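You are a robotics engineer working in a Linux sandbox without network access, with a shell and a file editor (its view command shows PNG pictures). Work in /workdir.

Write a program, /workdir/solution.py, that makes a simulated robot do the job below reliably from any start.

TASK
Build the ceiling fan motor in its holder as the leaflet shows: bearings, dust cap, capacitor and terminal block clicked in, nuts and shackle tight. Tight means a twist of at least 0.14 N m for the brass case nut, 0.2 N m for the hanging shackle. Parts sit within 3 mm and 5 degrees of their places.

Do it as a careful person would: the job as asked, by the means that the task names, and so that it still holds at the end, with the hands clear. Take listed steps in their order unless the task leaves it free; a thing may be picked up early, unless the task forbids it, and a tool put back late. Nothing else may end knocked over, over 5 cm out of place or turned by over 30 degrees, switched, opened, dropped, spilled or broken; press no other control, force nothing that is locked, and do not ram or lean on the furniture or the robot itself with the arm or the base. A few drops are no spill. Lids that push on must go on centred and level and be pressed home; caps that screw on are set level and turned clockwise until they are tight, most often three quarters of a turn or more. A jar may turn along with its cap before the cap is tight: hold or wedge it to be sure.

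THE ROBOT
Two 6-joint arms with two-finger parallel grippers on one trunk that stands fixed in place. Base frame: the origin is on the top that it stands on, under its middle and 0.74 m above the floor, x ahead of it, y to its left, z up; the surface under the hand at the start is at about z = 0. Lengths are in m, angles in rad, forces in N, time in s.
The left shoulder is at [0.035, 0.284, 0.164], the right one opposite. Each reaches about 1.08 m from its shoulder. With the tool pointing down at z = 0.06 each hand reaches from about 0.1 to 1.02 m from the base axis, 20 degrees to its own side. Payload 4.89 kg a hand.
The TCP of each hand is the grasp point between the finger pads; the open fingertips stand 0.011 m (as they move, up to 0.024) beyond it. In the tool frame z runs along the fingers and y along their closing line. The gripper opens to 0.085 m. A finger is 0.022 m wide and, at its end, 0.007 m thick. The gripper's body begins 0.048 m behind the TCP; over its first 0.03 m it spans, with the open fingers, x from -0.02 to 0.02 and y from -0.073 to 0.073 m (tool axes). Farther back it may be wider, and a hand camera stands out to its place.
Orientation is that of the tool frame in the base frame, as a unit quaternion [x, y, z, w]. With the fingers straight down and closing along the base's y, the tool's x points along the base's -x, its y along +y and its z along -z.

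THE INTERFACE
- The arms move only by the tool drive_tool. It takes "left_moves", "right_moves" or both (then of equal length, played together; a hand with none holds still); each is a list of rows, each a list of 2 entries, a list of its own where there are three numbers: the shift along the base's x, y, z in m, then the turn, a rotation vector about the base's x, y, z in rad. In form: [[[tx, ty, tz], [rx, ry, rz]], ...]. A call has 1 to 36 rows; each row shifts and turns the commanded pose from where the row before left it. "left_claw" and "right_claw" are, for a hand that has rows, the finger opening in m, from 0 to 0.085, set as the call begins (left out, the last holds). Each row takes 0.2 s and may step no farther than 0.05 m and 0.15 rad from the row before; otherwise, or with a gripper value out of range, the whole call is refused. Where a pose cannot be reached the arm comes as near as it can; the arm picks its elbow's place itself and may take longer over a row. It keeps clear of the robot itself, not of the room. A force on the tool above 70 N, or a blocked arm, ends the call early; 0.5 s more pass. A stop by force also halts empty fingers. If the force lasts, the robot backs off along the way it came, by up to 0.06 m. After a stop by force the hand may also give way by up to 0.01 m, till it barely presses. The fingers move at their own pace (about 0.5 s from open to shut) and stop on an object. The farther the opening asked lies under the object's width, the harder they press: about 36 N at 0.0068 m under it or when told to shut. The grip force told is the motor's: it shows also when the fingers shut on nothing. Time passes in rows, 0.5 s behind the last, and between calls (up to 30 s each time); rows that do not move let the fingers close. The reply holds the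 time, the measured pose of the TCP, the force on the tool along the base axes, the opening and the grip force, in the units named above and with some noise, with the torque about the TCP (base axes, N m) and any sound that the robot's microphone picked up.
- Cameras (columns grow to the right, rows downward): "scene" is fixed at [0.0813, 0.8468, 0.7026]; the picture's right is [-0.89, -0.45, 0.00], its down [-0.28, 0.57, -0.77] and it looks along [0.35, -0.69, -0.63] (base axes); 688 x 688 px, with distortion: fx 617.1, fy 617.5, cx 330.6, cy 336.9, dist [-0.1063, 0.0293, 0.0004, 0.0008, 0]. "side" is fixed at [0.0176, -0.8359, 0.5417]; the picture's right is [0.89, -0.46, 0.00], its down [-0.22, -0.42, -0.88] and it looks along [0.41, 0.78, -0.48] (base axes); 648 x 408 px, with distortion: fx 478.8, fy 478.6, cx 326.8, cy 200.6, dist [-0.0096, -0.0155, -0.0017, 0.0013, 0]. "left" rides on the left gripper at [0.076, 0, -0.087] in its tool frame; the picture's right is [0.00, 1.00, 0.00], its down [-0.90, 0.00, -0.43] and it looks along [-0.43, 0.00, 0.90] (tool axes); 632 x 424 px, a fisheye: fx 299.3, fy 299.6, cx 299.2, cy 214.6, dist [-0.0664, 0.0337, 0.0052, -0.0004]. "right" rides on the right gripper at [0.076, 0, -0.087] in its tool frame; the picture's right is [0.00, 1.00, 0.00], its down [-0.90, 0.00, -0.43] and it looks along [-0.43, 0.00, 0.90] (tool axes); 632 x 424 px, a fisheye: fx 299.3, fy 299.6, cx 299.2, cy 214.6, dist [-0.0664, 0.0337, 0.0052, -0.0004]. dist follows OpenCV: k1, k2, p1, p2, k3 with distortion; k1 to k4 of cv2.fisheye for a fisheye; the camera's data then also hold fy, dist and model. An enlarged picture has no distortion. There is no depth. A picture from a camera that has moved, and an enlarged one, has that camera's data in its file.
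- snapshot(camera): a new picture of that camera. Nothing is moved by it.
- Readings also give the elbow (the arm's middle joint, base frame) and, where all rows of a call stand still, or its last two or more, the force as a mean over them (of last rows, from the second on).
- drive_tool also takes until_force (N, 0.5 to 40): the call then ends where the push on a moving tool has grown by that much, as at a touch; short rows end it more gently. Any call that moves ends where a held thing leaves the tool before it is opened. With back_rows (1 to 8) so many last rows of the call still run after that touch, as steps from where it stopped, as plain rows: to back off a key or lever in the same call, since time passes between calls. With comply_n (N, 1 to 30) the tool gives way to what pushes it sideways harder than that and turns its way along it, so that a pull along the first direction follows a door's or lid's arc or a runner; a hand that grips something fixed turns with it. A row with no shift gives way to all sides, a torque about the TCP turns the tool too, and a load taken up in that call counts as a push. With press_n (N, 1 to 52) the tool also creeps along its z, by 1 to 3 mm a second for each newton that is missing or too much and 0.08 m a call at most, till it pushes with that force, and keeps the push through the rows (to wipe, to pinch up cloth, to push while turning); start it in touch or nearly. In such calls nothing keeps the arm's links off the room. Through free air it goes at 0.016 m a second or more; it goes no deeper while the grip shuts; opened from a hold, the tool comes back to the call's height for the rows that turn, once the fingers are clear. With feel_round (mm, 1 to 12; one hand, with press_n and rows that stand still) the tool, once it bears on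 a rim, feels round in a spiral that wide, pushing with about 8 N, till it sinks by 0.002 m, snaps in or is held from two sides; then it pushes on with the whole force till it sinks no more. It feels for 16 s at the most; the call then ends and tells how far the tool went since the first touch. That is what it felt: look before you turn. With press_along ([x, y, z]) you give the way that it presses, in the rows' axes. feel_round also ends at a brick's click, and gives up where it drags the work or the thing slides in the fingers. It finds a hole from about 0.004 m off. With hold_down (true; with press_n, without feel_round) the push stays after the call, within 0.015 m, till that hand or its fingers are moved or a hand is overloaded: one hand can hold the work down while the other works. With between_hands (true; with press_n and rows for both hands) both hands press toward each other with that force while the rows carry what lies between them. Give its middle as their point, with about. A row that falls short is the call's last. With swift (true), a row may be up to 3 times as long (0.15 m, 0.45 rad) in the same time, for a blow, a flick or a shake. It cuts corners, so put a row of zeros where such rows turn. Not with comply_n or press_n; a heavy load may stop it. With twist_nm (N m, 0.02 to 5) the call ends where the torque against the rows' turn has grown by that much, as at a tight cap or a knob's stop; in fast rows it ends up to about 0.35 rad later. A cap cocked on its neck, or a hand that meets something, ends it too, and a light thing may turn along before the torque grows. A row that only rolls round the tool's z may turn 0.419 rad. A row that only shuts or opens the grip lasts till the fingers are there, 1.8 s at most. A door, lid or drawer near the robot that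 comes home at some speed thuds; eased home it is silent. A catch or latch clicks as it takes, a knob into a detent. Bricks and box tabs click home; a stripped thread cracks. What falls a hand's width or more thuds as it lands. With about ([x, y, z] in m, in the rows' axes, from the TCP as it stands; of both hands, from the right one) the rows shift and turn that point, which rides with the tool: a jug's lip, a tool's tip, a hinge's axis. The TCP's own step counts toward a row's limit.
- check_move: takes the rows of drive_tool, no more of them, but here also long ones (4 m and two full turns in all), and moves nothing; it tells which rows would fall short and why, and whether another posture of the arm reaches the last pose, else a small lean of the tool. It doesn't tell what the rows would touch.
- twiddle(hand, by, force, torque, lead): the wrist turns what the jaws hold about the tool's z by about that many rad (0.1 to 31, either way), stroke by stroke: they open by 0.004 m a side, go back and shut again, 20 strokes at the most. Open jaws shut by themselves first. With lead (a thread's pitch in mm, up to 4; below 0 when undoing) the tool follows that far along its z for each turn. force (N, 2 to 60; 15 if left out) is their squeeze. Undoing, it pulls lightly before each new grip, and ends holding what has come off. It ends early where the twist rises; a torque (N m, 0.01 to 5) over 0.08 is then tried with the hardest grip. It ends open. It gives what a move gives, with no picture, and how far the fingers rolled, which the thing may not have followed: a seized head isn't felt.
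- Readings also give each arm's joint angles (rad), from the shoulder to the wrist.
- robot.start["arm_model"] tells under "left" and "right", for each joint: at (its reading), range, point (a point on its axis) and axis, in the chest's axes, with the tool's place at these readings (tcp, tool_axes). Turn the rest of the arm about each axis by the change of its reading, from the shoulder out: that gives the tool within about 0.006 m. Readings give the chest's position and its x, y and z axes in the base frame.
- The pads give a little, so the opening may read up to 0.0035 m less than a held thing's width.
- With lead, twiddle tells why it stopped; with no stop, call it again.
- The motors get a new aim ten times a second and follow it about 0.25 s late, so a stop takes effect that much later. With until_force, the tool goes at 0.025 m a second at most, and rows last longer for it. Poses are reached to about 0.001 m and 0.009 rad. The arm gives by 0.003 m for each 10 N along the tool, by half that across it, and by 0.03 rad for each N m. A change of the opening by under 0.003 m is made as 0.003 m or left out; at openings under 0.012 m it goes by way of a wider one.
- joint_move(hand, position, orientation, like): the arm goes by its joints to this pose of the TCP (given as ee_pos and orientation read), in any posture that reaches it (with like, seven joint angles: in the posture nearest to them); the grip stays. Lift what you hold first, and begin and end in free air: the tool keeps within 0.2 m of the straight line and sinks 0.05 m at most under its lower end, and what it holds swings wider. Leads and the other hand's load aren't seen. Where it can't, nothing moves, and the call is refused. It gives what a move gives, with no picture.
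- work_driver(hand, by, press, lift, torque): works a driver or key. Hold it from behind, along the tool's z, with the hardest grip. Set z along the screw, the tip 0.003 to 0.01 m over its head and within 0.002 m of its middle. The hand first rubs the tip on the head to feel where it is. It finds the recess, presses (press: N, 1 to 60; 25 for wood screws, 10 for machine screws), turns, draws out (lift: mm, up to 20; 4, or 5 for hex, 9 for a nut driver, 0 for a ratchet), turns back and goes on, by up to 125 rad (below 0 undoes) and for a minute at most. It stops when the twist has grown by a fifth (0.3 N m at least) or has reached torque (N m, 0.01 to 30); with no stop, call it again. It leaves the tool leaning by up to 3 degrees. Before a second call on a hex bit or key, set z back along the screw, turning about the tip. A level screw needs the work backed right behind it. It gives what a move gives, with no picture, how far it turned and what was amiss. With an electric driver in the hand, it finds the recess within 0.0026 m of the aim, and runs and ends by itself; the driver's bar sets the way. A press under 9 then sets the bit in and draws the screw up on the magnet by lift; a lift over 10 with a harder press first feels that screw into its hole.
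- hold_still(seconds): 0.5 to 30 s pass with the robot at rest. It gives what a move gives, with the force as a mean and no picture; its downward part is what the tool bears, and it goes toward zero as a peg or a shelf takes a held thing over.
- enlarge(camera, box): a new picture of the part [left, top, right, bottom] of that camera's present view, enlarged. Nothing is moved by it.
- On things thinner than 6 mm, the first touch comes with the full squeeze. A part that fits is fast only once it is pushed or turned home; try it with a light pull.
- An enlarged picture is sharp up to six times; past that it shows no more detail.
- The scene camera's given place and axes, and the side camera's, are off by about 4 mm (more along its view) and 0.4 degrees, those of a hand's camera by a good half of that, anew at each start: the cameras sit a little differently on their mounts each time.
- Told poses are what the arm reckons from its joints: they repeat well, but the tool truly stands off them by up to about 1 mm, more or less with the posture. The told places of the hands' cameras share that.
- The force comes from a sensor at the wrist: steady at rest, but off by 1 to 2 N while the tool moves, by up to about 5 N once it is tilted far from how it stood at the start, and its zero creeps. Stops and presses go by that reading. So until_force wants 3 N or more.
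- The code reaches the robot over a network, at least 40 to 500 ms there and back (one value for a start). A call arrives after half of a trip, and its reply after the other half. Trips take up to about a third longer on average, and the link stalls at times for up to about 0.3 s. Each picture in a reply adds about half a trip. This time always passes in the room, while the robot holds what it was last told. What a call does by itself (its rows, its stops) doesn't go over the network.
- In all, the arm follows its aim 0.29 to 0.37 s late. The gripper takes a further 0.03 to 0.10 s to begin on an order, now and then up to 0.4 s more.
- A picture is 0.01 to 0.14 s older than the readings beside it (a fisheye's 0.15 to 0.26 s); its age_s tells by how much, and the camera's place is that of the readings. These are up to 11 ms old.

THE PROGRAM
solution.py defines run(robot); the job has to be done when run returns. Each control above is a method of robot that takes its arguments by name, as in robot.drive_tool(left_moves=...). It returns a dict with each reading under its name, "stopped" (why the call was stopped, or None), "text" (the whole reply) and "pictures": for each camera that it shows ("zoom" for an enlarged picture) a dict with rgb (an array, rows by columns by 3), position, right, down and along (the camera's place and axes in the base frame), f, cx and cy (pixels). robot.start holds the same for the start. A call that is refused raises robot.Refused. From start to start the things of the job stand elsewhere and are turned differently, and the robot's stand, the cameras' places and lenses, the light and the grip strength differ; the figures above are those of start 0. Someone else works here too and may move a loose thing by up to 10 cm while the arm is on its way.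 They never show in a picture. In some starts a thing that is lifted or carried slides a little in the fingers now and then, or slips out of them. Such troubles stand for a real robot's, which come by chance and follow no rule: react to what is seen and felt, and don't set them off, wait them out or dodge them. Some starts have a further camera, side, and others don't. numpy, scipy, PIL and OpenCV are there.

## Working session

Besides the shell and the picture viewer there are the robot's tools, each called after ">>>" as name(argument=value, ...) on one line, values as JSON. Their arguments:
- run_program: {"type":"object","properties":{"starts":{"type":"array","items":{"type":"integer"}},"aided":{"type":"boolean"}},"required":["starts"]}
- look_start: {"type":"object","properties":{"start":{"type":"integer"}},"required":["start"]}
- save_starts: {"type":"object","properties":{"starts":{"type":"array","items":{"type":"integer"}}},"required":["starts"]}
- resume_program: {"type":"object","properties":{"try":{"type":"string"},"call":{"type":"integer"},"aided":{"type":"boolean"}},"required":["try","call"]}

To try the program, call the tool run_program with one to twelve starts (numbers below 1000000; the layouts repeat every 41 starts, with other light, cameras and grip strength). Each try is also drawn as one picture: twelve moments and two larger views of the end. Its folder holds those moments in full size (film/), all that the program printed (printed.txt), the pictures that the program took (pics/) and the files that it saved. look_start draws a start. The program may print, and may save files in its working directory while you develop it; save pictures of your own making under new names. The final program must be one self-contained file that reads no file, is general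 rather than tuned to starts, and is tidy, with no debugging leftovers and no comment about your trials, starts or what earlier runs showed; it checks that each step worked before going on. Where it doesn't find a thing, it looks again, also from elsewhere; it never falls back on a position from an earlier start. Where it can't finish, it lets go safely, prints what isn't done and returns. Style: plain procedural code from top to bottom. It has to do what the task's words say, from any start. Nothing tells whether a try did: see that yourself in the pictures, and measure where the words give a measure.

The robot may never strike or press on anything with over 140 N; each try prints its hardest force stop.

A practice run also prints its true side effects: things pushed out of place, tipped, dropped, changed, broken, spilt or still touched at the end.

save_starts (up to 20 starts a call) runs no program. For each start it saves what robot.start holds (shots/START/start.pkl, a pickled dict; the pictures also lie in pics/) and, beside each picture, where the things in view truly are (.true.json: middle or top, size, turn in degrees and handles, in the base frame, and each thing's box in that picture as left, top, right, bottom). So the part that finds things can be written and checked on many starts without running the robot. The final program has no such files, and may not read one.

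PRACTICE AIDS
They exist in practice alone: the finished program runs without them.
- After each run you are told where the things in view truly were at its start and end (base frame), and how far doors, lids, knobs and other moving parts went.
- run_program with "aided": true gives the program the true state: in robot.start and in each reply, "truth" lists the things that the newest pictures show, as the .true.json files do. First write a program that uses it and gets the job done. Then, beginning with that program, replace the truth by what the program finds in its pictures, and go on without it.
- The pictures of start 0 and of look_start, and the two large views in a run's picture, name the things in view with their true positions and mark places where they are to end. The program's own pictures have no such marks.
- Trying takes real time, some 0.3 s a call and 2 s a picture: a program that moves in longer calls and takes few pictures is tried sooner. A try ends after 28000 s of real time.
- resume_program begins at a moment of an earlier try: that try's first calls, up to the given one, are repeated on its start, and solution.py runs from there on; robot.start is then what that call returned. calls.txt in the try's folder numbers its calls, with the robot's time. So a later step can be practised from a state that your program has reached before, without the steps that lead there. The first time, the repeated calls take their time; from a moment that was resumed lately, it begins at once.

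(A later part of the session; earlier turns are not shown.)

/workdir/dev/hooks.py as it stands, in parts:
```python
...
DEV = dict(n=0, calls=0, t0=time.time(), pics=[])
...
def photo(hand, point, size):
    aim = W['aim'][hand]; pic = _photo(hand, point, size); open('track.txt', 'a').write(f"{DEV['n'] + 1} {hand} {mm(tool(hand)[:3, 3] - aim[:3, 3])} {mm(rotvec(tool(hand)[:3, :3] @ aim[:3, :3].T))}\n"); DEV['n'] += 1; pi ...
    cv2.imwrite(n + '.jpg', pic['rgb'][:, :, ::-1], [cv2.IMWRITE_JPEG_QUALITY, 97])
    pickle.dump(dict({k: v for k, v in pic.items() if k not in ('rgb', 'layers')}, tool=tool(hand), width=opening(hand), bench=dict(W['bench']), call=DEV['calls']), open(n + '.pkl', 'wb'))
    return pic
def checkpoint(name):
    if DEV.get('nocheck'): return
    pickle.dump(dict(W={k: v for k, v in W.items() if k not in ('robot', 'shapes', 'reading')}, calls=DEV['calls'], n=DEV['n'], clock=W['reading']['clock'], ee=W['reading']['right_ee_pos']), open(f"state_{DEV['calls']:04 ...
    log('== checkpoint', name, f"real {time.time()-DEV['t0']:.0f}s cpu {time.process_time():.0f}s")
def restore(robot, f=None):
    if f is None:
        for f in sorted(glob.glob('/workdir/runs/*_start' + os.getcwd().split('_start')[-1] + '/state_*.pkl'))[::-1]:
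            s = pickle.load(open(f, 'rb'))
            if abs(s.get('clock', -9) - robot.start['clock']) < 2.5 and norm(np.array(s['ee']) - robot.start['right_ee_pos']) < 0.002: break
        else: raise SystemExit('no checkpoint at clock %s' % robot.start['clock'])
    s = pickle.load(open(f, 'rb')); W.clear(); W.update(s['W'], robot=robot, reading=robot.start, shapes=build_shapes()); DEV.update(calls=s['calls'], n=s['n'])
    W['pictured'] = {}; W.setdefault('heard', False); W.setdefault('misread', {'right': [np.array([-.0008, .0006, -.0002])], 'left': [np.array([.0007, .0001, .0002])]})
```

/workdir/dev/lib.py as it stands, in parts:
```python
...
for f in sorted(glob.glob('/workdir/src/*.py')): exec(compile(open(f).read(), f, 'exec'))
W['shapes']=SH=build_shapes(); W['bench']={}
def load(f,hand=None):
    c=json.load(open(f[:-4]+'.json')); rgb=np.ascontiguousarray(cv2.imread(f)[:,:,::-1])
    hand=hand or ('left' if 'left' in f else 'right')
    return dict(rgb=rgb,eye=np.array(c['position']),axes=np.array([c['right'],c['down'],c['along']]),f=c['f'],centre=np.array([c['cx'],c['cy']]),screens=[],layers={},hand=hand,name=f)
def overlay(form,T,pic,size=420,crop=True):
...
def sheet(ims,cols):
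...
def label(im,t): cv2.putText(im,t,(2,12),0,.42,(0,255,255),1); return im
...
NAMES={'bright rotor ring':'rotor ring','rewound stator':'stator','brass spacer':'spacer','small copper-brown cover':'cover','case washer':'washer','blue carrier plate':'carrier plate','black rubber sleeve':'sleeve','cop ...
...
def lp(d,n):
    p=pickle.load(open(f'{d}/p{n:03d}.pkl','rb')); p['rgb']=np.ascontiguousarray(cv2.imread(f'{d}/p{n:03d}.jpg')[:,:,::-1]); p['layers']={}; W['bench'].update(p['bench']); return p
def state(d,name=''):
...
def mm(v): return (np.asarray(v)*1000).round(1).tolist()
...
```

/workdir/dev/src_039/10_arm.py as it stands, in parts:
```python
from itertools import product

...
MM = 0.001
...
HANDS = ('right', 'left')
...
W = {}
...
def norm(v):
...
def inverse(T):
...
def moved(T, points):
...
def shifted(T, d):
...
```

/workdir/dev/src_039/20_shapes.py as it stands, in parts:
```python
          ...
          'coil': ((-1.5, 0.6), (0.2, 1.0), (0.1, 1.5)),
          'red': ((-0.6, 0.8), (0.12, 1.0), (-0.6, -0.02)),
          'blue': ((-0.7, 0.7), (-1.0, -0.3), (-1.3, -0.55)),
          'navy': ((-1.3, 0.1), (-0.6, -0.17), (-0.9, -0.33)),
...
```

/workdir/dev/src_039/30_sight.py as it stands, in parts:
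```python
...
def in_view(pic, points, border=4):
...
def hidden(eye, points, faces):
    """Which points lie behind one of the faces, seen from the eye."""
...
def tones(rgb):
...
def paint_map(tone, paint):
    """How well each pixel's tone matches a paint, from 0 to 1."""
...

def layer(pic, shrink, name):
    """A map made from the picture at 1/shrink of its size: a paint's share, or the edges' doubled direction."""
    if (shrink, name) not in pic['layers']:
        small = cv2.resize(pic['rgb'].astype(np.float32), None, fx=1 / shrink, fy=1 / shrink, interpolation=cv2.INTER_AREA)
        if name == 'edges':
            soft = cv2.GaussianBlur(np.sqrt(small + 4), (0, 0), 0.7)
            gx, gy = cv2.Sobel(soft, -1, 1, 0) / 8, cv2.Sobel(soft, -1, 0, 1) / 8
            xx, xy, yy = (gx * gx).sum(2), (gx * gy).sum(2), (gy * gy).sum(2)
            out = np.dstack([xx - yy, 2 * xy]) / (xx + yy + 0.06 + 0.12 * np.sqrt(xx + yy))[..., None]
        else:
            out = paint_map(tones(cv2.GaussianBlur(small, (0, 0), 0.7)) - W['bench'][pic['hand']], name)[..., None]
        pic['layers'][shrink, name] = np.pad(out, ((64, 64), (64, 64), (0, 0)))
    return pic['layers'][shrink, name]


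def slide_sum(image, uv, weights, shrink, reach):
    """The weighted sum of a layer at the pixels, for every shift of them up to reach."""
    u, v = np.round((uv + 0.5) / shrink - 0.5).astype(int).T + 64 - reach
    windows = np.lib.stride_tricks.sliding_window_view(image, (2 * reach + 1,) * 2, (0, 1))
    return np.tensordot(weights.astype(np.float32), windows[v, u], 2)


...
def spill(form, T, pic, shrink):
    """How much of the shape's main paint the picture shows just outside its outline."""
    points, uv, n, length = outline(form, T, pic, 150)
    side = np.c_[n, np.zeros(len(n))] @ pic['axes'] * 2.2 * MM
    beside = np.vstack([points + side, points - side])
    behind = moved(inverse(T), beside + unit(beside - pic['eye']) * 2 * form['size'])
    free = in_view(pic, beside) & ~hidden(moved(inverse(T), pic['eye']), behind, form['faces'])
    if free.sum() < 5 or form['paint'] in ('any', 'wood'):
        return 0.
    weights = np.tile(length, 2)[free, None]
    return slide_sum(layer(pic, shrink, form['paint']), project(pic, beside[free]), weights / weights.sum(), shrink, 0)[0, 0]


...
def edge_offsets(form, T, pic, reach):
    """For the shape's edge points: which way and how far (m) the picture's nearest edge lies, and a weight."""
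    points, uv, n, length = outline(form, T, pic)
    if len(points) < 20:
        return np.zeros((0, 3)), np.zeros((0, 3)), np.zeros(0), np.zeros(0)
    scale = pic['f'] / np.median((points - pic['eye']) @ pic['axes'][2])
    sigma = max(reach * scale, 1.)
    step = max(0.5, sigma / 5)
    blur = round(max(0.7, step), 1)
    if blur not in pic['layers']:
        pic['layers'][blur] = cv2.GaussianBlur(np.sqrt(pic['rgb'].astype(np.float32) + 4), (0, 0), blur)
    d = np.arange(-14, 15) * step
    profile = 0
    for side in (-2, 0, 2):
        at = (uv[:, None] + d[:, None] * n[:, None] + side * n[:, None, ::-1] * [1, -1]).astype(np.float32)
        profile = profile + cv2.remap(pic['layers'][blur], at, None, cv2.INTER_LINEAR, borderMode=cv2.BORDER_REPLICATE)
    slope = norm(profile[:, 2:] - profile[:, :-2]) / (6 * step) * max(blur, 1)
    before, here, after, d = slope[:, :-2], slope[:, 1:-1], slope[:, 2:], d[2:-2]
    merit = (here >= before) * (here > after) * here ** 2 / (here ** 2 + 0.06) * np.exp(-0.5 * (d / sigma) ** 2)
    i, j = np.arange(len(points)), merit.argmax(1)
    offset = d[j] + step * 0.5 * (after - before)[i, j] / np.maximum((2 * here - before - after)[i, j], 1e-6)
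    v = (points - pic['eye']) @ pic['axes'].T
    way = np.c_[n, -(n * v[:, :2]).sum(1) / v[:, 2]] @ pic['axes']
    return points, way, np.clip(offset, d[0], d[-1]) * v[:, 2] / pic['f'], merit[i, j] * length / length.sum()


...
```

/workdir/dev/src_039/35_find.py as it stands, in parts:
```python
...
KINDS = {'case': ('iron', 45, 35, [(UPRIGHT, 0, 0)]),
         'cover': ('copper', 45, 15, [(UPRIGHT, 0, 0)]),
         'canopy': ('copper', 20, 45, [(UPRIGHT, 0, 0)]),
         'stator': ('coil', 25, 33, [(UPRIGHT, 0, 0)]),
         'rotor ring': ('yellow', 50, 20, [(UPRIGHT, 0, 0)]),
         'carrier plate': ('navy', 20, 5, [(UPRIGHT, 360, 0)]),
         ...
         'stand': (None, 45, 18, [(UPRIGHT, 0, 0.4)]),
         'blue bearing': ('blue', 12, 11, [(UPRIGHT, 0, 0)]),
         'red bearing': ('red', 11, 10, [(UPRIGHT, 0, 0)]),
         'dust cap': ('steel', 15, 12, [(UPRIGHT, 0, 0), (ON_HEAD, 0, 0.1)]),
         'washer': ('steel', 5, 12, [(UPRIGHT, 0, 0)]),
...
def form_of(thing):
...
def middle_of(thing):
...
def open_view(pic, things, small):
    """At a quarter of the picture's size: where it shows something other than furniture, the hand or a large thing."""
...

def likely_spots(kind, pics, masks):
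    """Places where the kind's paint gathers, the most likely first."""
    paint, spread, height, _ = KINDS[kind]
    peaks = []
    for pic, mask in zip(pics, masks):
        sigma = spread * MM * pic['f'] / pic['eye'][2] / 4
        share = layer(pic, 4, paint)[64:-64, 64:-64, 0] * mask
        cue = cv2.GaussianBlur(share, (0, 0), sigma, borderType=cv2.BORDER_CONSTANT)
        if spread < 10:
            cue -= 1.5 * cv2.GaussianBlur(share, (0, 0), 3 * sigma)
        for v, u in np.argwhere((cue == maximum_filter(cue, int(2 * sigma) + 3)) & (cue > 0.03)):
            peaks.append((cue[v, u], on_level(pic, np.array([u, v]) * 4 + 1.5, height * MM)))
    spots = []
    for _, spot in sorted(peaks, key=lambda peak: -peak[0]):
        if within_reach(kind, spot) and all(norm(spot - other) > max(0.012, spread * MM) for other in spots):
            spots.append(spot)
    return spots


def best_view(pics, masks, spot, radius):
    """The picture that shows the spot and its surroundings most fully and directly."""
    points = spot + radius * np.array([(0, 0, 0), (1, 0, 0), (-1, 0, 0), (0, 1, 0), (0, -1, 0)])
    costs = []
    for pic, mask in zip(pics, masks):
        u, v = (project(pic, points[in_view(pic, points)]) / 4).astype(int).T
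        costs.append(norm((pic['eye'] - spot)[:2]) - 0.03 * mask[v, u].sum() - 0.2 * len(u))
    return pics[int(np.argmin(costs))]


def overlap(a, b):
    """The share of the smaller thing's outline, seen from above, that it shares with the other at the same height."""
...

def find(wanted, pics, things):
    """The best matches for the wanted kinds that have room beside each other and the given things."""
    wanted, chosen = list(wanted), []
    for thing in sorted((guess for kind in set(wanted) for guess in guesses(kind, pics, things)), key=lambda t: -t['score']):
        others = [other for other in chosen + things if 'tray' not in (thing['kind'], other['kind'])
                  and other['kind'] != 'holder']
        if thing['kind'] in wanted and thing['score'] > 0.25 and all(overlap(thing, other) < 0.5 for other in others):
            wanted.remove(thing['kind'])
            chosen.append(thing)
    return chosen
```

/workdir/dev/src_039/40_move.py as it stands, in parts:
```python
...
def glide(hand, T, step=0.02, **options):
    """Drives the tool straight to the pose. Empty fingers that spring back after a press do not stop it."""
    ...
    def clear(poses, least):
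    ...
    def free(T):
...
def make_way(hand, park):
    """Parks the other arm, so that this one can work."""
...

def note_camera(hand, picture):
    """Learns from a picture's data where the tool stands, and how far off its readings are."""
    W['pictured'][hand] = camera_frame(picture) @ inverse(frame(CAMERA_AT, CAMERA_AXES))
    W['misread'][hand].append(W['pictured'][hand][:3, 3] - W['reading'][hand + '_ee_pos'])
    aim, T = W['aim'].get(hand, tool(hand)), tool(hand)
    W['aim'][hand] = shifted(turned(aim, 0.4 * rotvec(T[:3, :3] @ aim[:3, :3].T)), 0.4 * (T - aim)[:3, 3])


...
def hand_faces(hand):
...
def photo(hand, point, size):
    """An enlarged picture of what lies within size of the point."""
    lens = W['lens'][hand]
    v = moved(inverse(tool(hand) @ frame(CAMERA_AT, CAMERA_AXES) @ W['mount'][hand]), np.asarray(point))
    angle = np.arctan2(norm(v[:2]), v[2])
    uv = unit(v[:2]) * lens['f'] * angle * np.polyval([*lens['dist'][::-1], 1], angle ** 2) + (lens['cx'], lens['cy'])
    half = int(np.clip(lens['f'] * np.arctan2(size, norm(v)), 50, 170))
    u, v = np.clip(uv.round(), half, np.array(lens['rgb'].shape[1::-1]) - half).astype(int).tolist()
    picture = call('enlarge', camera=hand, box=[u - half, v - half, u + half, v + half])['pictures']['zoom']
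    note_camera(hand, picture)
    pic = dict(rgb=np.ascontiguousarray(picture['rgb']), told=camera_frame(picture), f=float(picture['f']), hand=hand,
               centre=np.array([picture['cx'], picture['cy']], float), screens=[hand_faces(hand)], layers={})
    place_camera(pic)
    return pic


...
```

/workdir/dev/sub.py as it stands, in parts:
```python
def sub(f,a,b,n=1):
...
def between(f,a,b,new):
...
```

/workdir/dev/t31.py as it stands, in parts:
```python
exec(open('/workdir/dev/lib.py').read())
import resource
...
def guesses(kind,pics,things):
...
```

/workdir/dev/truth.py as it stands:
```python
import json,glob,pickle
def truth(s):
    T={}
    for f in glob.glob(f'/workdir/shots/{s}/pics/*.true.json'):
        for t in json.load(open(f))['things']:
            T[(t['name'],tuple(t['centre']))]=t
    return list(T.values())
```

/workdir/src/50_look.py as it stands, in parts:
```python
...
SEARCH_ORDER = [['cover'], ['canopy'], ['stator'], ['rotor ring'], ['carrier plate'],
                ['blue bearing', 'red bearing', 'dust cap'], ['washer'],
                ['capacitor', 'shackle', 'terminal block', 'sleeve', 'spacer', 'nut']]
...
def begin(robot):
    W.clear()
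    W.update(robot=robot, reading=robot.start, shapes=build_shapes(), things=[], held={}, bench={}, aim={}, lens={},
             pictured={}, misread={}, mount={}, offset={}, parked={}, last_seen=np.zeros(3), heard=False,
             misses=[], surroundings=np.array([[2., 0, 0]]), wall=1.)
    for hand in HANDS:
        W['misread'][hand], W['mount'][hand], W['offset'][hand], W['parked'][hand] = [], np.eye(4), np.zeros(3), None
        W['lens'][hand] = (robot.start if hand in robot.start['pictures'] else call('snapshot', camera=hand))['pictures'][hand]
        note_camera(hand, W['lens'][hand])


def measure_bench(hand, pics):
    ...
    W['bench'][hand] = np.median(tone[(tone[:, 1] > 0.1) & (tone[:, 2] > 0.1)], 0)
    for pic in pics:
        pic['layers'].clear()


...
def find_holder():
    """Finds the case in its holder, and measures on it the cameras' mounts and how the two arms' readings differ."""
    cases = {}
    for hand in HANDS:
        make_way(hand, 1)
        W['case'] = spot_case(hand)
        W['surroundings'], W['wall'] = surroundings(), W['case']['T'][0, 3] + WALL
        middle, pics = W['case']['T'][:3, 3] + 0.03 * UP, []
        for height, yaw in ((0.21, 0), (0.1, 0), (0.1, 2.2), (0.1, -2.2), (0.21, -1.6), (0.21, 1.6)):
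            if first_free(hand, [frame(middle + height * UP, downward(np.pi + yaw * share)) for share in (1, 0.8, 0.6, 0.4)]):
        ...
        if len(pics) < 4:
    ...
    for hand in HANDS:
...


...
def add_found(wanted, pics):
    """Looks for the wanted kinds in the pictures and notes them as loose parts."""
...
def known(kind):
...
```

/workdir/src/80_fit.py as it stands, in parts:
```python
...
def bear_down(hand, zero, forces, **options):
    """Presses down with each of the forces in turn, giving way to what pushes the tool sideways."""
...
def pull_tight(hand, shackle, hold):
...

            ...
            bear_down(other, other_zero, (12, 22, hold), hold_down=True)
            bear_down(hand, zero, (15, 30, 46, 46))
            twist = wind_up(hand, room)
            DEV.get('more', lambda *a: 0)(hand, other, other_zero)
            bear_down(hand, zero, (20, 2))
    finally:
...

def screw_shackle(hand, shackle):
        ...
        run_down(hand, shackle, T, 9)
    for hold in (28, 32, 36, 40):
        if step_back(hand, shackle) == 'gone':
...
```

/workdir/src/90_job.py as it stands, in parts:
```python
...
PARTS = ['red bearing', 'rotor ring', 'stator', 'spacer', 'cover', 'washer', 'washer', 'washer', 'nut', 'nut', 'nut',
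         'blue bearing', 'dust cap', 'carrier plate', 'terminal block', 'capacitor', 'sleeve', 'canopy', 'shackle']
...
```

```bash
cd /workdir && cat > /tmp/ed2.py <<'EOF'
exec(open('/workdir/dev/sub.py').read())
between('30_sight.py', 'def layer(pic, shrink, name):', 'def slide_sum(', '''def make_layer(pic, scale, name):
    if name == 'soft':
        return cv2.GaussianBlur(np.sqrt(pic['rgb'].astype(np.float32) + 4), (0, 0), scale)
    small = cv2.resize(pic['rgb'].astype(np.float32), None, fx=1 / scale, fy=1 / scale, interpolation=cv2.INTER_AREA)
    if name == 'edges':
        soft = cv2.GaussianBlur(np.sqrt(small + 4), (0, 0), 0.7)
        gx, gy = cv2.Sobel(soft, -1, 1, 0) / 8, cv2.Sobel(soft, -1, 0, 1) / 8
        xx, xy, yy = (gx * gx).sum(2), (gx * gy).sum(2), (gy * gy).sum(2)
        out = np.dstack([xx - yy, 2 * xy]) / (xx + yy + 0.06 + 0.12 * np.sqrt(xx + yy))[..., None]
    else:
        out = paint_map(tones(cv2.GaussianBlur(small, (0, 0), 0.7)) - W['bench'][pic['hand']], name)[..., None]
    return np.pad(out, ((64, 64), (64, 64), (0, 0)))


def layer(pic, scale, name):
    """A map of the picture: blurred by scale ('soft'), or shrunk by it: its edges' doubled direction or a paint's share."""
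    kept, key = W['layers'], (pic['number'], scale, name)
    kept[key] = kept.pop(key) if key in kept else make_layer(pic, scale, name)
    while sum(image.nbytes for image in kept.values()) > 6e7:
        del kept[next(iter(kept))]
    return kept[key]


''')
sub('30_sight.py', '''    if blur not in pic['layers']:
        pic['layers'][blur] = cv2.GaussianBlur(np.sqrt(pic['rgb'].astype(np.float32) + 4), (0, 0), blur)
''', '')
sub('30_sight.py', "cv2.remap(pic['layers'][blur], at,", "cv2.remap(layer(pic, blur, 'soft'), at,")
sub('30_sight.py', '''    free = in_view(pic, beside) & ~hidden(moved(inverse(T), pic['eye']), behind, form['faces'])
''', '''    free = in_view(pic, beside) & ~hidden(moved(inverse(T), pic['eye']), behind, form['faces'])
    if form['paint'] != 'black':
        free[free] = ~hidden(pic['eye'], moved(T, behind[free]), pic['screens'][0])
''')
sub('40_move.py', "screens=[hand_faces(hand)], layers={})", "screens=[hand_faces(hand)], number=next(W['numbers']))")
sub('10_arm.py', "from itertools import product", "from itertools import count, product")
sub('50_look.py', "misses=[], surroundings=np.array([[2., 0, 0]]), wall=1.)", "misses=[], layers={}, numbers=count(), surroundings=np.array([[2., 0, 0]]), wall=0.64)")
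sub('50_look.py', '''    for pic in pics:
        pic['layers'].clear()
''', '''    W['layers'].clear()
''')
sub('80_fit.py', "for hold in (28, 32, 36, 40):", "for hold in (26, 30, 33, 36):")
sub('80_fit.py', "bear_down(hand, zero, (15, 30, 46, 46))", "bear_down(hand, zero, (15, 30, 43, 43))")
sub('80_fit.py', "            DEV.get('more', lambda *a: 0)(hand, other, other_zero)\n", "")
sub('/workdir/dev/hooks.py', "if k not in ('robot', 'shapes', 'reading')}", "if k not in ('robot', 'shapes', 'reading', 'layers', 'numbers')}")
sub('/workdir/dev/hooks.py', "    W['pictured'] = {};", "    W['layers'] = {}; W['numbers'] = count(); W['pictured'] = {};")
sub('/workdir/dev/lib.py', "W['bench']={}\n", "W['bench']={}; W['layers']={}; W['numbers']=count()\n")
sub('/workdir/dev/lib.py', "screens=[],layers={},hand", "screens=[],number=next(W['numbers']),hand")
sub('/workdir/dev/lib.py', "p['layers']={};", "p['number']=next(W['numbers']);")
EOF
python3 /tmp/ed2.py; grep -n "count" src/*.py
```

```text
src/10_arm.py:1:from itertools import count, product
src/20_shapes.py:41:                    count = int(length / step / MM) + 1
src/20_shapes.py:42:                    for s in (np.arange(count) + 0.5) / count:
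src/20_shapes.py:44:                                           np.full(sides, sharp), norm(q - p) / count])
src/20_shapes.py:48:                count = int(norm(q - p).max() / step / MM) + 1
src/20_shapes.py:49:                for s in (np.arange(count) + 0.5) / count:
src/20_shapes.py:50:                    skin.append(np.c_[p + s * (q - p), normals[i], norm(q - p) * norm(d - a) / count / rows,
src/20_shapes.py:58:                paint=list(PAINTS)[np.argmax(np.bincount(skin[:, 7].astype(int), skin[:, 6] * (skin[:, 7] > 0)))])
src/40_move.py:121:    count = int(max(norm(B[:3, 3] - A[:3, 3]) / step, norm(turn) / min(0.12, 12 * step))) + 1
src/40_move.py:122:    return [shifted(turned(A, s * turn), s * (B[:3, 3] - A[:3, 3])) for s in np.arange(1, count + 1) / count]
src/40_move.py:170:        count = int(max(np.abs(b - a).max() / 0.1, *(np.array(apart(A, B)) / (0.03, 0.1)))) + 1
src/40_move.py:171:        corners = [A] + [arm_at(hand, a + (b - a) * s)[0] for s in np.arange(1, count) / count] + [B]
src/50_look.py:17:             misses=[], layers={}, numbers=count(), surroundings=np.array([[2., 0, 0]]), wall=0.64)
src/90_job.py:174:    add_found([kind for index, kind in enumerate(PARTS) if len(known(kind)) <= PARTS[:index].count(kind)], pics)
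src/90_job.py:178:    return [kind for index, kind in enumerate(PARTS) if len(fitted(kind)) <= PARTS[:index].count(kind)]
```

```bash
cd /workdir && cat > /tmp/ed3.py <<'EOF'
exec(open('/workdir/dev/sub.py').read())
sub('10_arm.py', "from itertools import count, product", "from itertools import product")
sub('50_look.py', "numbers=count(),", "taken=0,")
sub('40_move.py', "number=next(W['numbers']))", "number=W['taken'])")
sub('40_move.py', "    note_camera(hand, picture)\n    pic = ", "    note_camera(hand, picture)\n    W['taken'] += 1\n    pic = ")
sub('30_sight.py', '''    if form['paint'] != 'black':
        free[free] =''', '''    free[free] =''')
sub('/workdir/dev/hooks.py', "'layers', 'numbers')}", "'layers')}")
sub('/workdir/dev/hooks.py', "W['numbers'] = count();", "W.setdefault('taken', 0);")
sub('/workdir/dev/lib.py', "W['numbers']=count()\n", "import itertools; NUM=itertools.count(100000)\n")
sub('/workdir/dev/lib.py', "next(W['numbers'])", "next(NUM)", 2)
EOF
python3 /tmp/ed3.py; python3 - <<'EOF'
import pickle,glob,numpy as np
for s in range(20):
    r=pickle.load(open(f'/workdir/shots/{s}/start.pkl','rb'))
    print(s,r['left_ee_pos'],r['left_orientation'],r['right_ee_pos'],r['right_orientation'])
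EOF
head -12 runs/039_start4/log.txt | cut -c1-300
```

```text
0 [0.5248, 0.1998, 0.3329] [-0.001, 1.0, 0.0, 0.001] [0.5281, -0.1896, 0.2888] [0.0, 1.0, 0.0, -0.001]
1 [0.5476, 0.1216, 0.3547] [0.0, 1.0, 0.0, 0.0] [0.5923, -0.4918, 0.3016] [0.0, 1.0, 0.0, 0.0]
2 [0.5695, 0.2792, 0.3317] [0.0, 1.0, 0.0, 0.0] [0.5162, -0.2191, 0.2835] [0.0, 1.0, 0.0, 0.0]
3 [0.6432, 0.2576, 0.2646] [-0.001, 1.0, 0.0, 0.0] [0.6309, -0.3223, 0.3027] [0.0, 1.0, 0.0, 0.0]
4 [0.6354, 0.082, 0.2949] [0.0, 1.0, 0.0, 0.001] [0.5652, -0.4551, 0.3616] [0.0, 1.0, 0.0, 0.0]
5 [0.4749, 0.0052, 0.2745] [0.0, 1.0, 0.0, 0.0] [0.5308, -0.4051, 0.3432] [-0.001, 1.0, -0.001, 0.0]
6 [0.5608, 0.015, 0.3444] [0.0, 1.0, 0.0, 0.0] [0.2231, -0.9122, 0.3173] [0.0, 1.0, 0.0, 0.0]
7 [0.5372, 0.165, 0.3252] [-0.002, 1.0, 0.0, 0.0] [0.6174, -0.3252, 0.3373] [0.0, 1.0, 0.0, -0.001]
8 [0.5449, 0.1364, 0.3303] [0.0, 1.0, 0.001, 0.001] [0.2322, -0.7463, 0.3103] [0.0, 1.0, 0.0, 0.0]
9 [0.5437, 0.1387, 0.351] [0.0, 1.0, 0.0, 0.0] [0.493, -0.2669, 0.2974] [-0.001, 1.0, 0.001, -0.001]
10 [0.5342, 0.172, 0.269] [0.0, 1.0, 0.0, 0.0] [0.5625, -0.2295, 0.3542] [0.0, 1.0, 0.0, 0.0]
11 [0.5557, 0.0759, 0.3321] [0.0, 1.0, 0.0, 0.0] [0.5765, -0.5371, 0.3547] [0.0, 1.0, 0.0, 0.001]
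12 [0.6082, 0.1684, 0.2867] [-0.002, 1.0, 0.0, 0.001] [0.5728, -0.3929, 0.2943] [-0.001, 1.0, -0.001, 0.001]
13 [0.547, 0.1264, 0.3557] [0.0, 1.0, 0.0, -0.001] [0.4866, -0.2794, 0.3603] [0.0, 1.0, 0.0, 0.0]
14 [0.5283, 0.1901, 0.3206] [-0.002, 1.0, 0.0, -0.001] [0.6065, -0.26, 0.3421] [0.0, 1.0, 0.0, 0.0]
15 [0.5558, 0.0752, 0.3012] [-0.001, 1.0, 0.0, 0.0] [0.5282, -0.4501, 0.283] [-0.001, 1.0, 0.0, 0.001]
16 [0.5327, 0.1754, 0.2807] [0.001, 1.0, 0.0, 0.0] [0.4598, -0.32, 0.3297] [-0.001, 1.0, 0.0, 0.001]
17 [0.6395, 0.3551, 0.3309] [0.0, 1.0, 0.0, 0.0] [0.5385, -0.1547, 0.2835] [0.0, 1.0, 0.0, -0.001]
18 [0.6166, 0.1291, 0.2699] [0.0, 1.0, -0.001, 0.0] [0.5982, -0.3737, 0.3568] [-0.001, 1.0, -0.001, 0.0]
19 [0.633, 0.2108, 0.2872] [0.0, 1.0, 0.0, 0.0] [0.5255, -0.1956, 0.2847] [0.0, 1.0, 0.0, -0.001]
[2 4s]    drive_tool {} -> ['stops so far: 1, the hardest at 70 N', 'stopped in row 5 (left hand): the force on the tool passed its limit at 70 N (the readings are from after the stop); the commanded pose is now the measured one'] [654.1, 188.3, 309.7] F [0.3, -0.3, 0.6] M [0.02, 0.08, 0.01] w 0.085
[2 4s] TROUBLE the left hand stopped on its way: stopped in row 5 (left hand): the force on the tool passed its limit at 70 N (the readings are from after the stop); the commanded pose is now the measured one
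[2 4s] == checkpoint recovered real 3s cpu 1s
[3 5s]    drive_tool {} -> ['stops so far: 2, the hardest at 70 N', 'stopped in row 4 (left hand): the force on the tool passed its limit at 70 N (the readings are from after the stop); the commanded pose is now the measured one'] [655.8, 258.2, 319.1] F [-0.2, 0.0, 0.6] M [-0.02, 0.02, -0.02] w 0.0
[3 5s] TROUBLE the left hand stopped on its way: stopped in row 4 (left hand): the force on the tool passed its limit at 70 N (the readings are from after the stop); the commanded pose is now the measured one
[3 5s] == checkpoint recovered real 3s cpu 1s
[52 120s] things [('case', 0.79, [315.3, -70.9, 37.2]), ('holder', 0, [315.3, -70.9, 19.5]), ('cover', 0.86, [383.1, 137.0, 18.1]), ('canopy', 0.75, [143.9, 86.2, 35.0]), ('stator', 0.6, [407.3, -245.6, 81.6]), ('rotor ring', 0.9, [533.3, 331.4, 10.1]), ('carrier plate', 0.84, [244.8, 228.2, 13.9]),
[52 120s] survey lacks ['nut']
[52 120s] == checkpoint survey real 1999s cpu 186s
```

```bash
cd /workdir && cat > /tmp/ed4.py <<'EOF'
exec(open('/workdir/dev/sub.py').read())
sub('50_look.py', '''    cases = {}
    for hand in HANDS:
        make_way(hand, 1)
''', '''    cases = {}
    for hand in HANDS:
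        if W['aim'][hand][0, 3] > 0.5:
            glide(hand, shifted(W['aim'][hand], (0.5 - W['aim'][hand][0, 3], 0, 0.02)), 0.03)
    for hand in HANDS:
        make_way(hand, 1)
''')
sub('20_shapes.py', "'red': ((-0.6, 0.8), (0.12, 1.0), (-0.6, -0.02))", "'red': ((-0.6, 0.95), (0.06, 1.0), (-0.6, -0.03))")
sub('20_shapes.py', "'blue': ((-0.7, 0.7), (-1.0, -0.3), (-1.3, -0.55))", "'blue': ((-0.7, 0.85), (-1.0, -0.28), (-1.3, -0.5))")
sub('35_find.py', "        share = layer(pic, 4, paint)[64:-64, 64:-64, 0] * mask\n", "        share = cv2.resize(layer(pic, 2, paint)[64:-64, 64:-64, 0], mask.shape, interpolation=cv2.INTER_AREA) * mask\n")
EOF
python3 /tmp/ed4.py; cat > dev/t32.py <<'EOF'
# offline survey on saved pictures: t32.py dir..
exec(open('/workdir/dev/lib.py').read())
import resource
for d in sys.argv[1:]:
    s=int(d.split('start')[1]); d='/workdir/runs/'+d; st=state(d,'survey'); n=st['n']
    pics=[lp(d,i) for i in range(15,n+1)]
    W['bench']=st['W']['bench']; W['things']=W['things'][:2]; W['layers']={}; t0=time.time()
    add_found(PARTS,pics)
    out=[]
    for t in truth(s):
        k=NAMES.get(t['name'])
        if k:
            c=[(norm((middle_of(x)-t['centre'])[:2]),x) for x in W['things'] if x['kind']==k]
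            e,x=min(c,key=lambda i:i[0]) if c else (9,None)
            if e>0.006: out.append(f"MISS {k} {mm(t['centre'])} e={e*1000:.0f}")
            elif x['score']<0.5: out.append(f"low {k} {x['score']:.2f}")
    for k in ('capacitor','terminal block','shackle'): out.append(k[:3]+str([round(x['score'],2) for x in known(k)]))
    print(d[-11:],len(pics),f"{time.time()-t0:.0f}s rss",resource.getrusage(0).ru_maxrss//1024,out,flush=True)
EOF
(python3 dev/t32.py 039_start{4,5,6,8,9,10,11,15,16} > /tmp/a.txt 2>&1 &  python3 dev/t32.py 039_start17 036_start{1,2,3,7,11,12} > /tmp/b.txt 2>&1; wait); cat /tmp/a.txt /tmp/b.txt
```

```text
/039_start4 8 20s rss 321 ['MISS spacer [213.0, -484.0, 7.0] e=194', 'MISS nut [404.0, -508.0, 10.0] e=108', 'low nut 0.45', 'cap[0.69]', 'ter[0.76]', 'sha[0.53]']
/039_start5 8 21s rss 338 ['MISS sleeve [515.0, -562.0, 14.0] e=143', 'cap[0.84]', 'ter[0.75]', 'sha[0.47]']
/039_start6 8 21s rss 338 ['MISS sleeve [207.0, -388.0, 14.0] e=159', 'cap[0.85]', 'ter[0.8]', 'sha[]']
/039_start8 8 22s rss 338 ['low stator 0.48', 'low sleeve 0.46', 'cap[0.83]', 'ter[0.78]', 'sha[0.65]']
/039_start9 8 20s rss 352 ['cap[0.83]', 'ter[0.72]', 'sha[0.68]']
039_start10 8 21s rss 352 ['MISS sleeve [196.0, -187.0, 14.0] e=378', 'cap[0.89]', 'ter[0.66]', 'sha[0.62]']
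039_start11 8 23s rss 352 ['cap[0.9]', 'ter[0.74]', 'sha[0.68]']
039_start15 8 23s rss 378 ['low stator 0.42', 'low red bearing 0.49', 'MISS nut [207.0, -157.0, 20.0] e=7', 'cap[0.87]', 'ter[0.77]', 'sha[0.55]']
039_start16 8 23s rss 378 ['cap[0.9]', 'ter[0.7]', 'sha[0.49]']
039_start17 8 22s rss 315 ['cap[0.83]', 'ter[0.74]', 'sha[0.44]']
/036_start1 8 21s rss 385 ['cap[0.88]', 'ter[0.78]', 'sha[0.53]']
/036_start2 8 24s rss 385 ['low stator 0.42', 'cap[0.84]', 'ter[0.75]', 'sha[0.45]']
/036_start3 8 20s rss 385 ['cap[0.89]', 'ter[0.76]', 'sha[0.47]']
/036_start7 8 22s rss 385 ['low spacer 0.43', 'cap[0.88]', 'ter[0.78]', 'sha[0.57]']
036_start11 9 23s rss 385 ['cap[0.9]', 'ter[0.78]', 'sha[0.65]']
036_start12 8 26s rss 385 ['cap[0.82]', 'ter[0.68]', 'sha[0.44]']
```

```bash
cd /workdir && cat > dev/t33.py <<'EOF'
# rank of the true spot among likely spots, for both scales
exec(open('/workdir/dev/lib.py').read())
import resource
print('base',resource.getrusage(0).ru_maxrss//1024)
src=open('/workdir/src/35_find.py').read()
i=src.index('def likely_spots'); j=src.index('def best_view')
exec(src[i:j].replace('def likely_spots','def spots4').replace("cv2.resize(layer(pic, 2, paint)[64:-64, 64:-64, 0], mask.shape, interpolation=cv2.INTER_AREA)","layer(pic, 4, paint)[64:-64, 64:-64, 0]"))
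for d in sys.argv[1:]:
    s=int(d.split('start')[1]); d='/workdir/runs/'+d; st=state(d,'survey'); n=st['n']
    pics=[lp(d,i) for i in range(15,n+1)]
    W['bench']=st['W']['bench']; W['layers']={}
    big=[t for t in W['things'] if form_of(t)['size']>0.04]
    masks=[open_view(p,big,True) for p in pics]
    T=[(NAMES[t['name']],np.array(t['centre'])) for t in truth(s) if NAMES.get(t['name']) in ('red bearing','blue bearing','dust cap','sleeve','nut','spacer')]
    T+=[(t['kind'],middle_of(t)) for t in W['things'] if t['kind'] in ('capacitor','terminal block','shackle')]
    out=[]
    for k in dict(T):
        A,B=likely_spots(k,pics,masks),spots4(k,pics,masks)
        def rank(L,c): return next((i for i,p in enumerate(L) if norm((p-c)[:2])<(3+1.5*KINDS[k][1])*MM),'X')
        out.append(k[:4]+' '+','.join(f"{rank(A,c)}/{rank(B,c)}" for kk,c in T if kk==k))
    print(d[-11:],' | '.join(sorted(out)),flush=True)
EOF
(python3 dev/t33.py 039_start{4,5,6,8,9,10,11,15,16} > /tmp/a.txt 2>&1 &  python3 dev/t33.py 039_start17 036_start{1,2,3,7,11,12} > /tmp/b.txt 2>&1; wait); cat /tmp/a.txt /tmp/b.txt
```

```text
base 93
/039_start4 blue 0/0 | capa 0/0 | dust 0/0 | nut 2/2,1/1,0/0 | red  0/0 | shac 3/4 | slee 1/1 | spac 3/X | term 1/1
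/039_start5 blue 0/0 | capa 0/2 | dust 0/0 | nut 2/3,1/2,0/0 | red  0/0 | shac 3/2 | slee 1/1 | spac 3/1 | term 0/0
/039_start6 blue 0/0 | capa 0/0 | dust 0/0 | nut 2/2,0/0,1/1 | red  0/0 | shac 3/3 | slee 1/2 | spac 4/4 | term 5/4
/039_start8 blue 0/0 | capa 0/0 | dust 0/0 | nut 1/1,0/0,2/2 | red  0/0 | shac 4/3 | slee 1/0 | spac 3/3 | term 2/0
/039_start9 blue 0/0 | capa 0/0 | dust 0/0 | nut 0/1,1/0,2/3 | red  0/0 | shac 2/1 | slee 1/1 | spac 3/2 | term 5/3
039_start10 blue 0/0 | capa 0/0 | dust 1/1 | nut 3/3,0/0,1/1 | red  0/0 | shac 1/2 | slee 1/1 | spac 2/2 | term 2/0
039_start11 blue 0/0 | capa 0/0 | dust 0/0 | nut 1/0,2/2,0/1 | red  0/0 | shac 4/4 | slee 1/1 | spac 3/3 | term 1/0
039_start15 blue 0/0 | capa 0/0 | dust 0/0 | nut 2/2,0/0,1/1 | red  0/0 | shac 0/1 | slee 0/0 | spac 3/3 | term 2/1
039_start16 blue 0/0 | capa 1/2 | dust 0/0 | nut 0/1,2/3,1/2 | red  0/0 | shac 2/2 | slee 1/1 | spac 3/0 | term 6/6
base 93
039_start17 blue 0/0 | capa 0/0 | dust 1/1 | nut 0/0,2/2,1/1 | red  0/0 | shac 2/2 | slee 0/0 | spac 3/3 | term 0/0
/036_start1 blue 0/0 | capa 0/0 | dust 0/0 | nut 0/1,3/2,1/3 | red  0/0 | shac 3/3 | slee 1/1 | spac 2/0 | term 1/0
/036_start2 blue 0/0 | capa 0/0 | dust 0/0 | nut 1/1,0/0,2/2 | red  0/0 | shac 3/4 | slee 0/0 | spac 3/3 | term 0/0
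/036_start3 blue 0/0 | capa 0/0 | dust 0/0 | nut 0/0,1/2,2/1 | red  0/0 | shac 1/1 | slee 0/0 | spac 3/3 | term 0/0
/036_start7 blue 0/0 | capa 0/1 | dust 0/0 | nut 3/3,2/1,1/2 | red  0/0 | shac 2/2 | slee 0/0 | spac 0/0 | term 1/0
036_start11 blue 0/0 | capa 0/0 | dust 0/0 | nut 1/1,2/2,0/0 | red  0/0 | shac 3/2 | slee 1/1 | spac 3/3 | term 1/0
036_start12 blue 0/0 | capa 0/0 | dust 0/0 | nut 0/0,1/1,2/2 | red  0/0 | shac 0/1 | slee 0/0 | spac 4/3 | term 0/0
```

```bash
cd /workdir && cat > dev/t34.py <<'EOF'
exec(open('/workdir/dev/lib.py').read())
ims=[]
for a in sys.argv[1:]:
    d,k=a.split(':'); k=k.replace('_',' '); s=int(d.split('start')[1]); d='/workdir/runs/'+d; st=state(d,'survey'); n=st['n']
    pics=[lp(d,i) for i in range(15,n+1)]
    W['bench']=st['W']['bench']; W['layers']={}
    things=[t for t in W['things'] if t['kind'] not in SEARCH_ORDER[-1]]
    G=sorted(guesses(k,pics,things),key=lambda g:-g['score']); keep=[]
    for g in G:
        if all(norm(middle_of(g)-middle_of(o))>0.01 for o in keep): keep.append(g)
    masks=[open_view(p,things,True) for p in pics]
    for g in keep[:4]:
        p=best_view(pics,masks,middle_of(g),0.8*form_of(g)['size'])
        ims.append(label(overlay(form_of(g),g['T'],p,250),f"{s} {k} {g['score']:.2f} {np.round(mm(middle_of(g)))} sp{spill(form_of(g),g['T'],p,1):.1f}"))
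sheet(ims,4)
EOF
python3 dev/t34.py 039_start5:sleeve 039_start6:sleeve 039_start6:shackle 039_start4:spacer
```

```text
(no output)
```

View /workdir/dev/m.png

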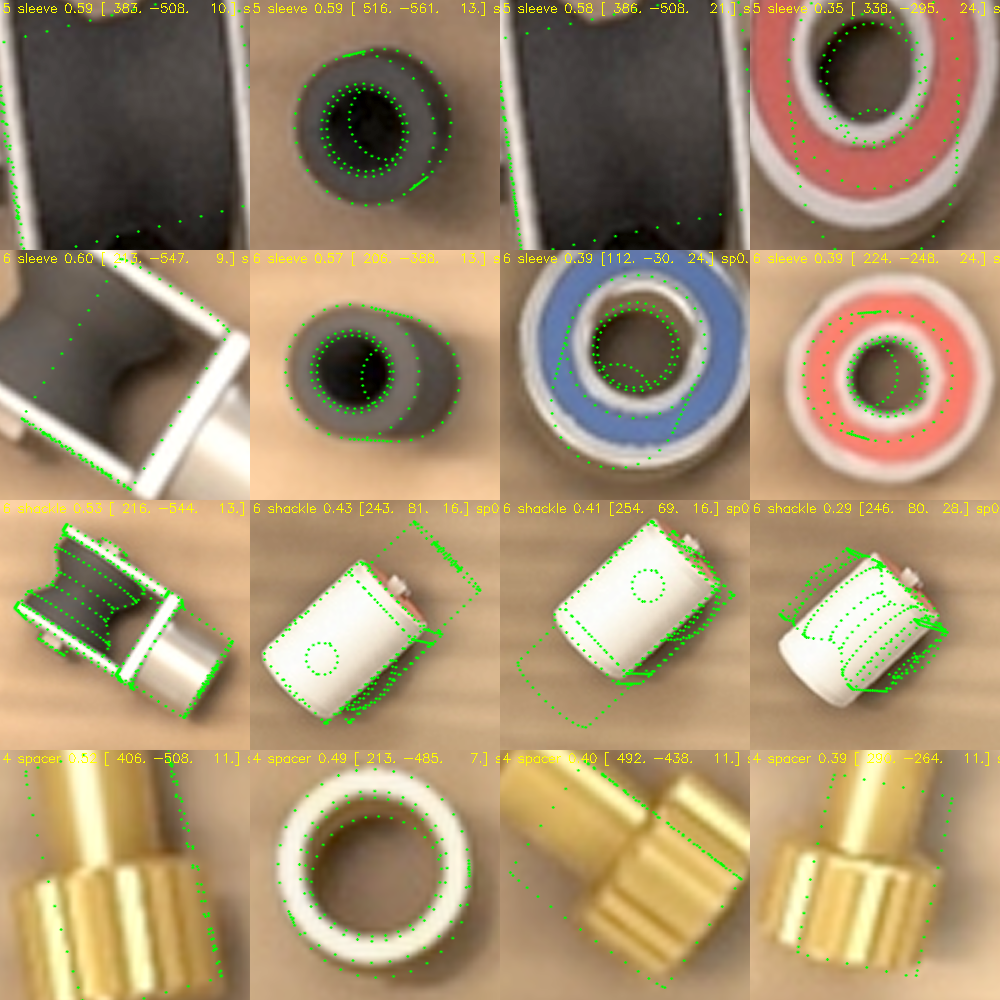

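```bash
cd /workdir && cat > /tmp/ed5.py <<'EOF'
exec(open('/workdir/dev/sub.py').read())
between('35_find.py', 'def find(wanted, pics, things):', None, '''def find(wanted, pics, things):
    """The matches for the wanted kinds that are best in sum and have room beside each other and the given things."""
    found = [guess for kind in set(wanted) for guess in guesses(kind, pics, things) if guess['score'] > 0.25]
    choices = []
    for size_bonus in (0, 20, 50) if len(set(wanted)) > 1 else (0,):
        left, chosen = list(wanted), []
        for thing in sorted(found, key=lambda thing: -thing['score'] - size_bonus * form_of(thing)['size']):
            others = [other for other in chosen + things if 'tray' not in (thing['kind'], other['kind']) and other['kind'] != 'holder']
            if thing['kind'] in left and all(overlap(thing, other) < 0.5 for other in others):
                left.remove(thing['kind'])
                chosen.append(thing)
        choices.append(chosen)
    return max(choices, key=lambda chosen: sum(thing['score'] - 0.2 for thing in chosen))
''')
sub('30_sight.py', '''    return np.tensordot(weights.astype(np.float32), windows[v, u], 2)
''', '''    batches = [slice(first, first + 100) for first in range(0, len(uv), 100)]
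    return sum(np.tensordot(weights[batch].astype(np.float32), windows[v[batch], u[batch]], 2) for batch in batches)
''')
EOF
python3 /tmp/ed5.py; (python3 dev/t32.py 039_start{4,5,6,8,9,10,11,15} > /tmp/a.txt 2>&1 &  python3 dev/t32.py 039_start{16,17} 036_start{1,2,3,7,11,12} > /tmp/b.txt 2>&1; wait); cat /tmp/a.txt /tmp/b.txt
```

```text
/039_start4 8 19s rss 218 ['MISS spacer [213.0, -484.0, 7.0] e=194', 'MISS nut [404.0, -508.0, 10.0] e=108', 'low nut 0.45', 'cap[0.69]', 'ter[0.76]', 'sha[0.53]']
/039_start5 8 19s rss 222 ['cap[0.84]', 'ter[0.75]', 'sha[0.5]']
/039_start6 8 18s rss 229 ['cap[0.85]', 'ter[0.8]', 'sha[0.53]']
/039_start8 8 19s rss 229 ['low stator 0.48', 'low sleeve 0.46', 'cap[0.83]', 'ter[0.78]', 'sha[0.65]']
/039_start9 8 19s rss 233 ['cap[0.83]', 'ter[0.72]', 'sha[0.68]']
039_start10 8 19s rss 238 ['MISS sleeve [196.0, -187.0, 14.0] e=378', 'cap[0.89]', 'ter[0.66]', 'sha[0.62]']
039_start11 8 21s rss 238 ['cap[0.9]', 'ter[0.74]', 'sha[0.68]']
039_start15 8 21s rss 238 ['low stator 0.42', 'low red bearing 0.49', 'MISS nut [207.0, -157.0, 20.0] e=7', 'cap[0.87]', 'ter[0.77]', 'sha[0.55]']
039_start16 8 19s rss 221 ['cap[0.9]', 'ter[0.7]', 'sha[0.49]']
039_start17 8 21s rss 224 ['cap[0.83]', 'ter[0.74]', 'sha[0.44]']
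/036_start1 8 18s rss 236 ['cap[0.88]', 'ter[0.78]', 'sha[0.53]']
/036_start2 8 18s rss 236 ['low stator 0.42', 'cap[0.84]', 'ter[0.75]', 'sha[0.45]']
/036_start3 8 20s rss 236 ['cap[0.89]', 'ter[0.76]', 'sha[0.47]']
/036_start7 8 22s rss 236 ['low spacer 0.43', 'cap[0.88]', 'ter[0.78]', 'sha[0.57]']
036_start11 9 21s rss 236 ['cap[0.9]', 'ter[0.78]', 'sha[0.65]']
036_start12 8 22s rss 236 ['cap[0.82]', 'ter[0.68]', 'sha[0.44]']
```

```bash
cd /workdir && python3 dev/t34.py 039_start4:nut 039_start10:sleeve 039_start8:sleeve 039_start17:shackle
```

```text
(no output)
```

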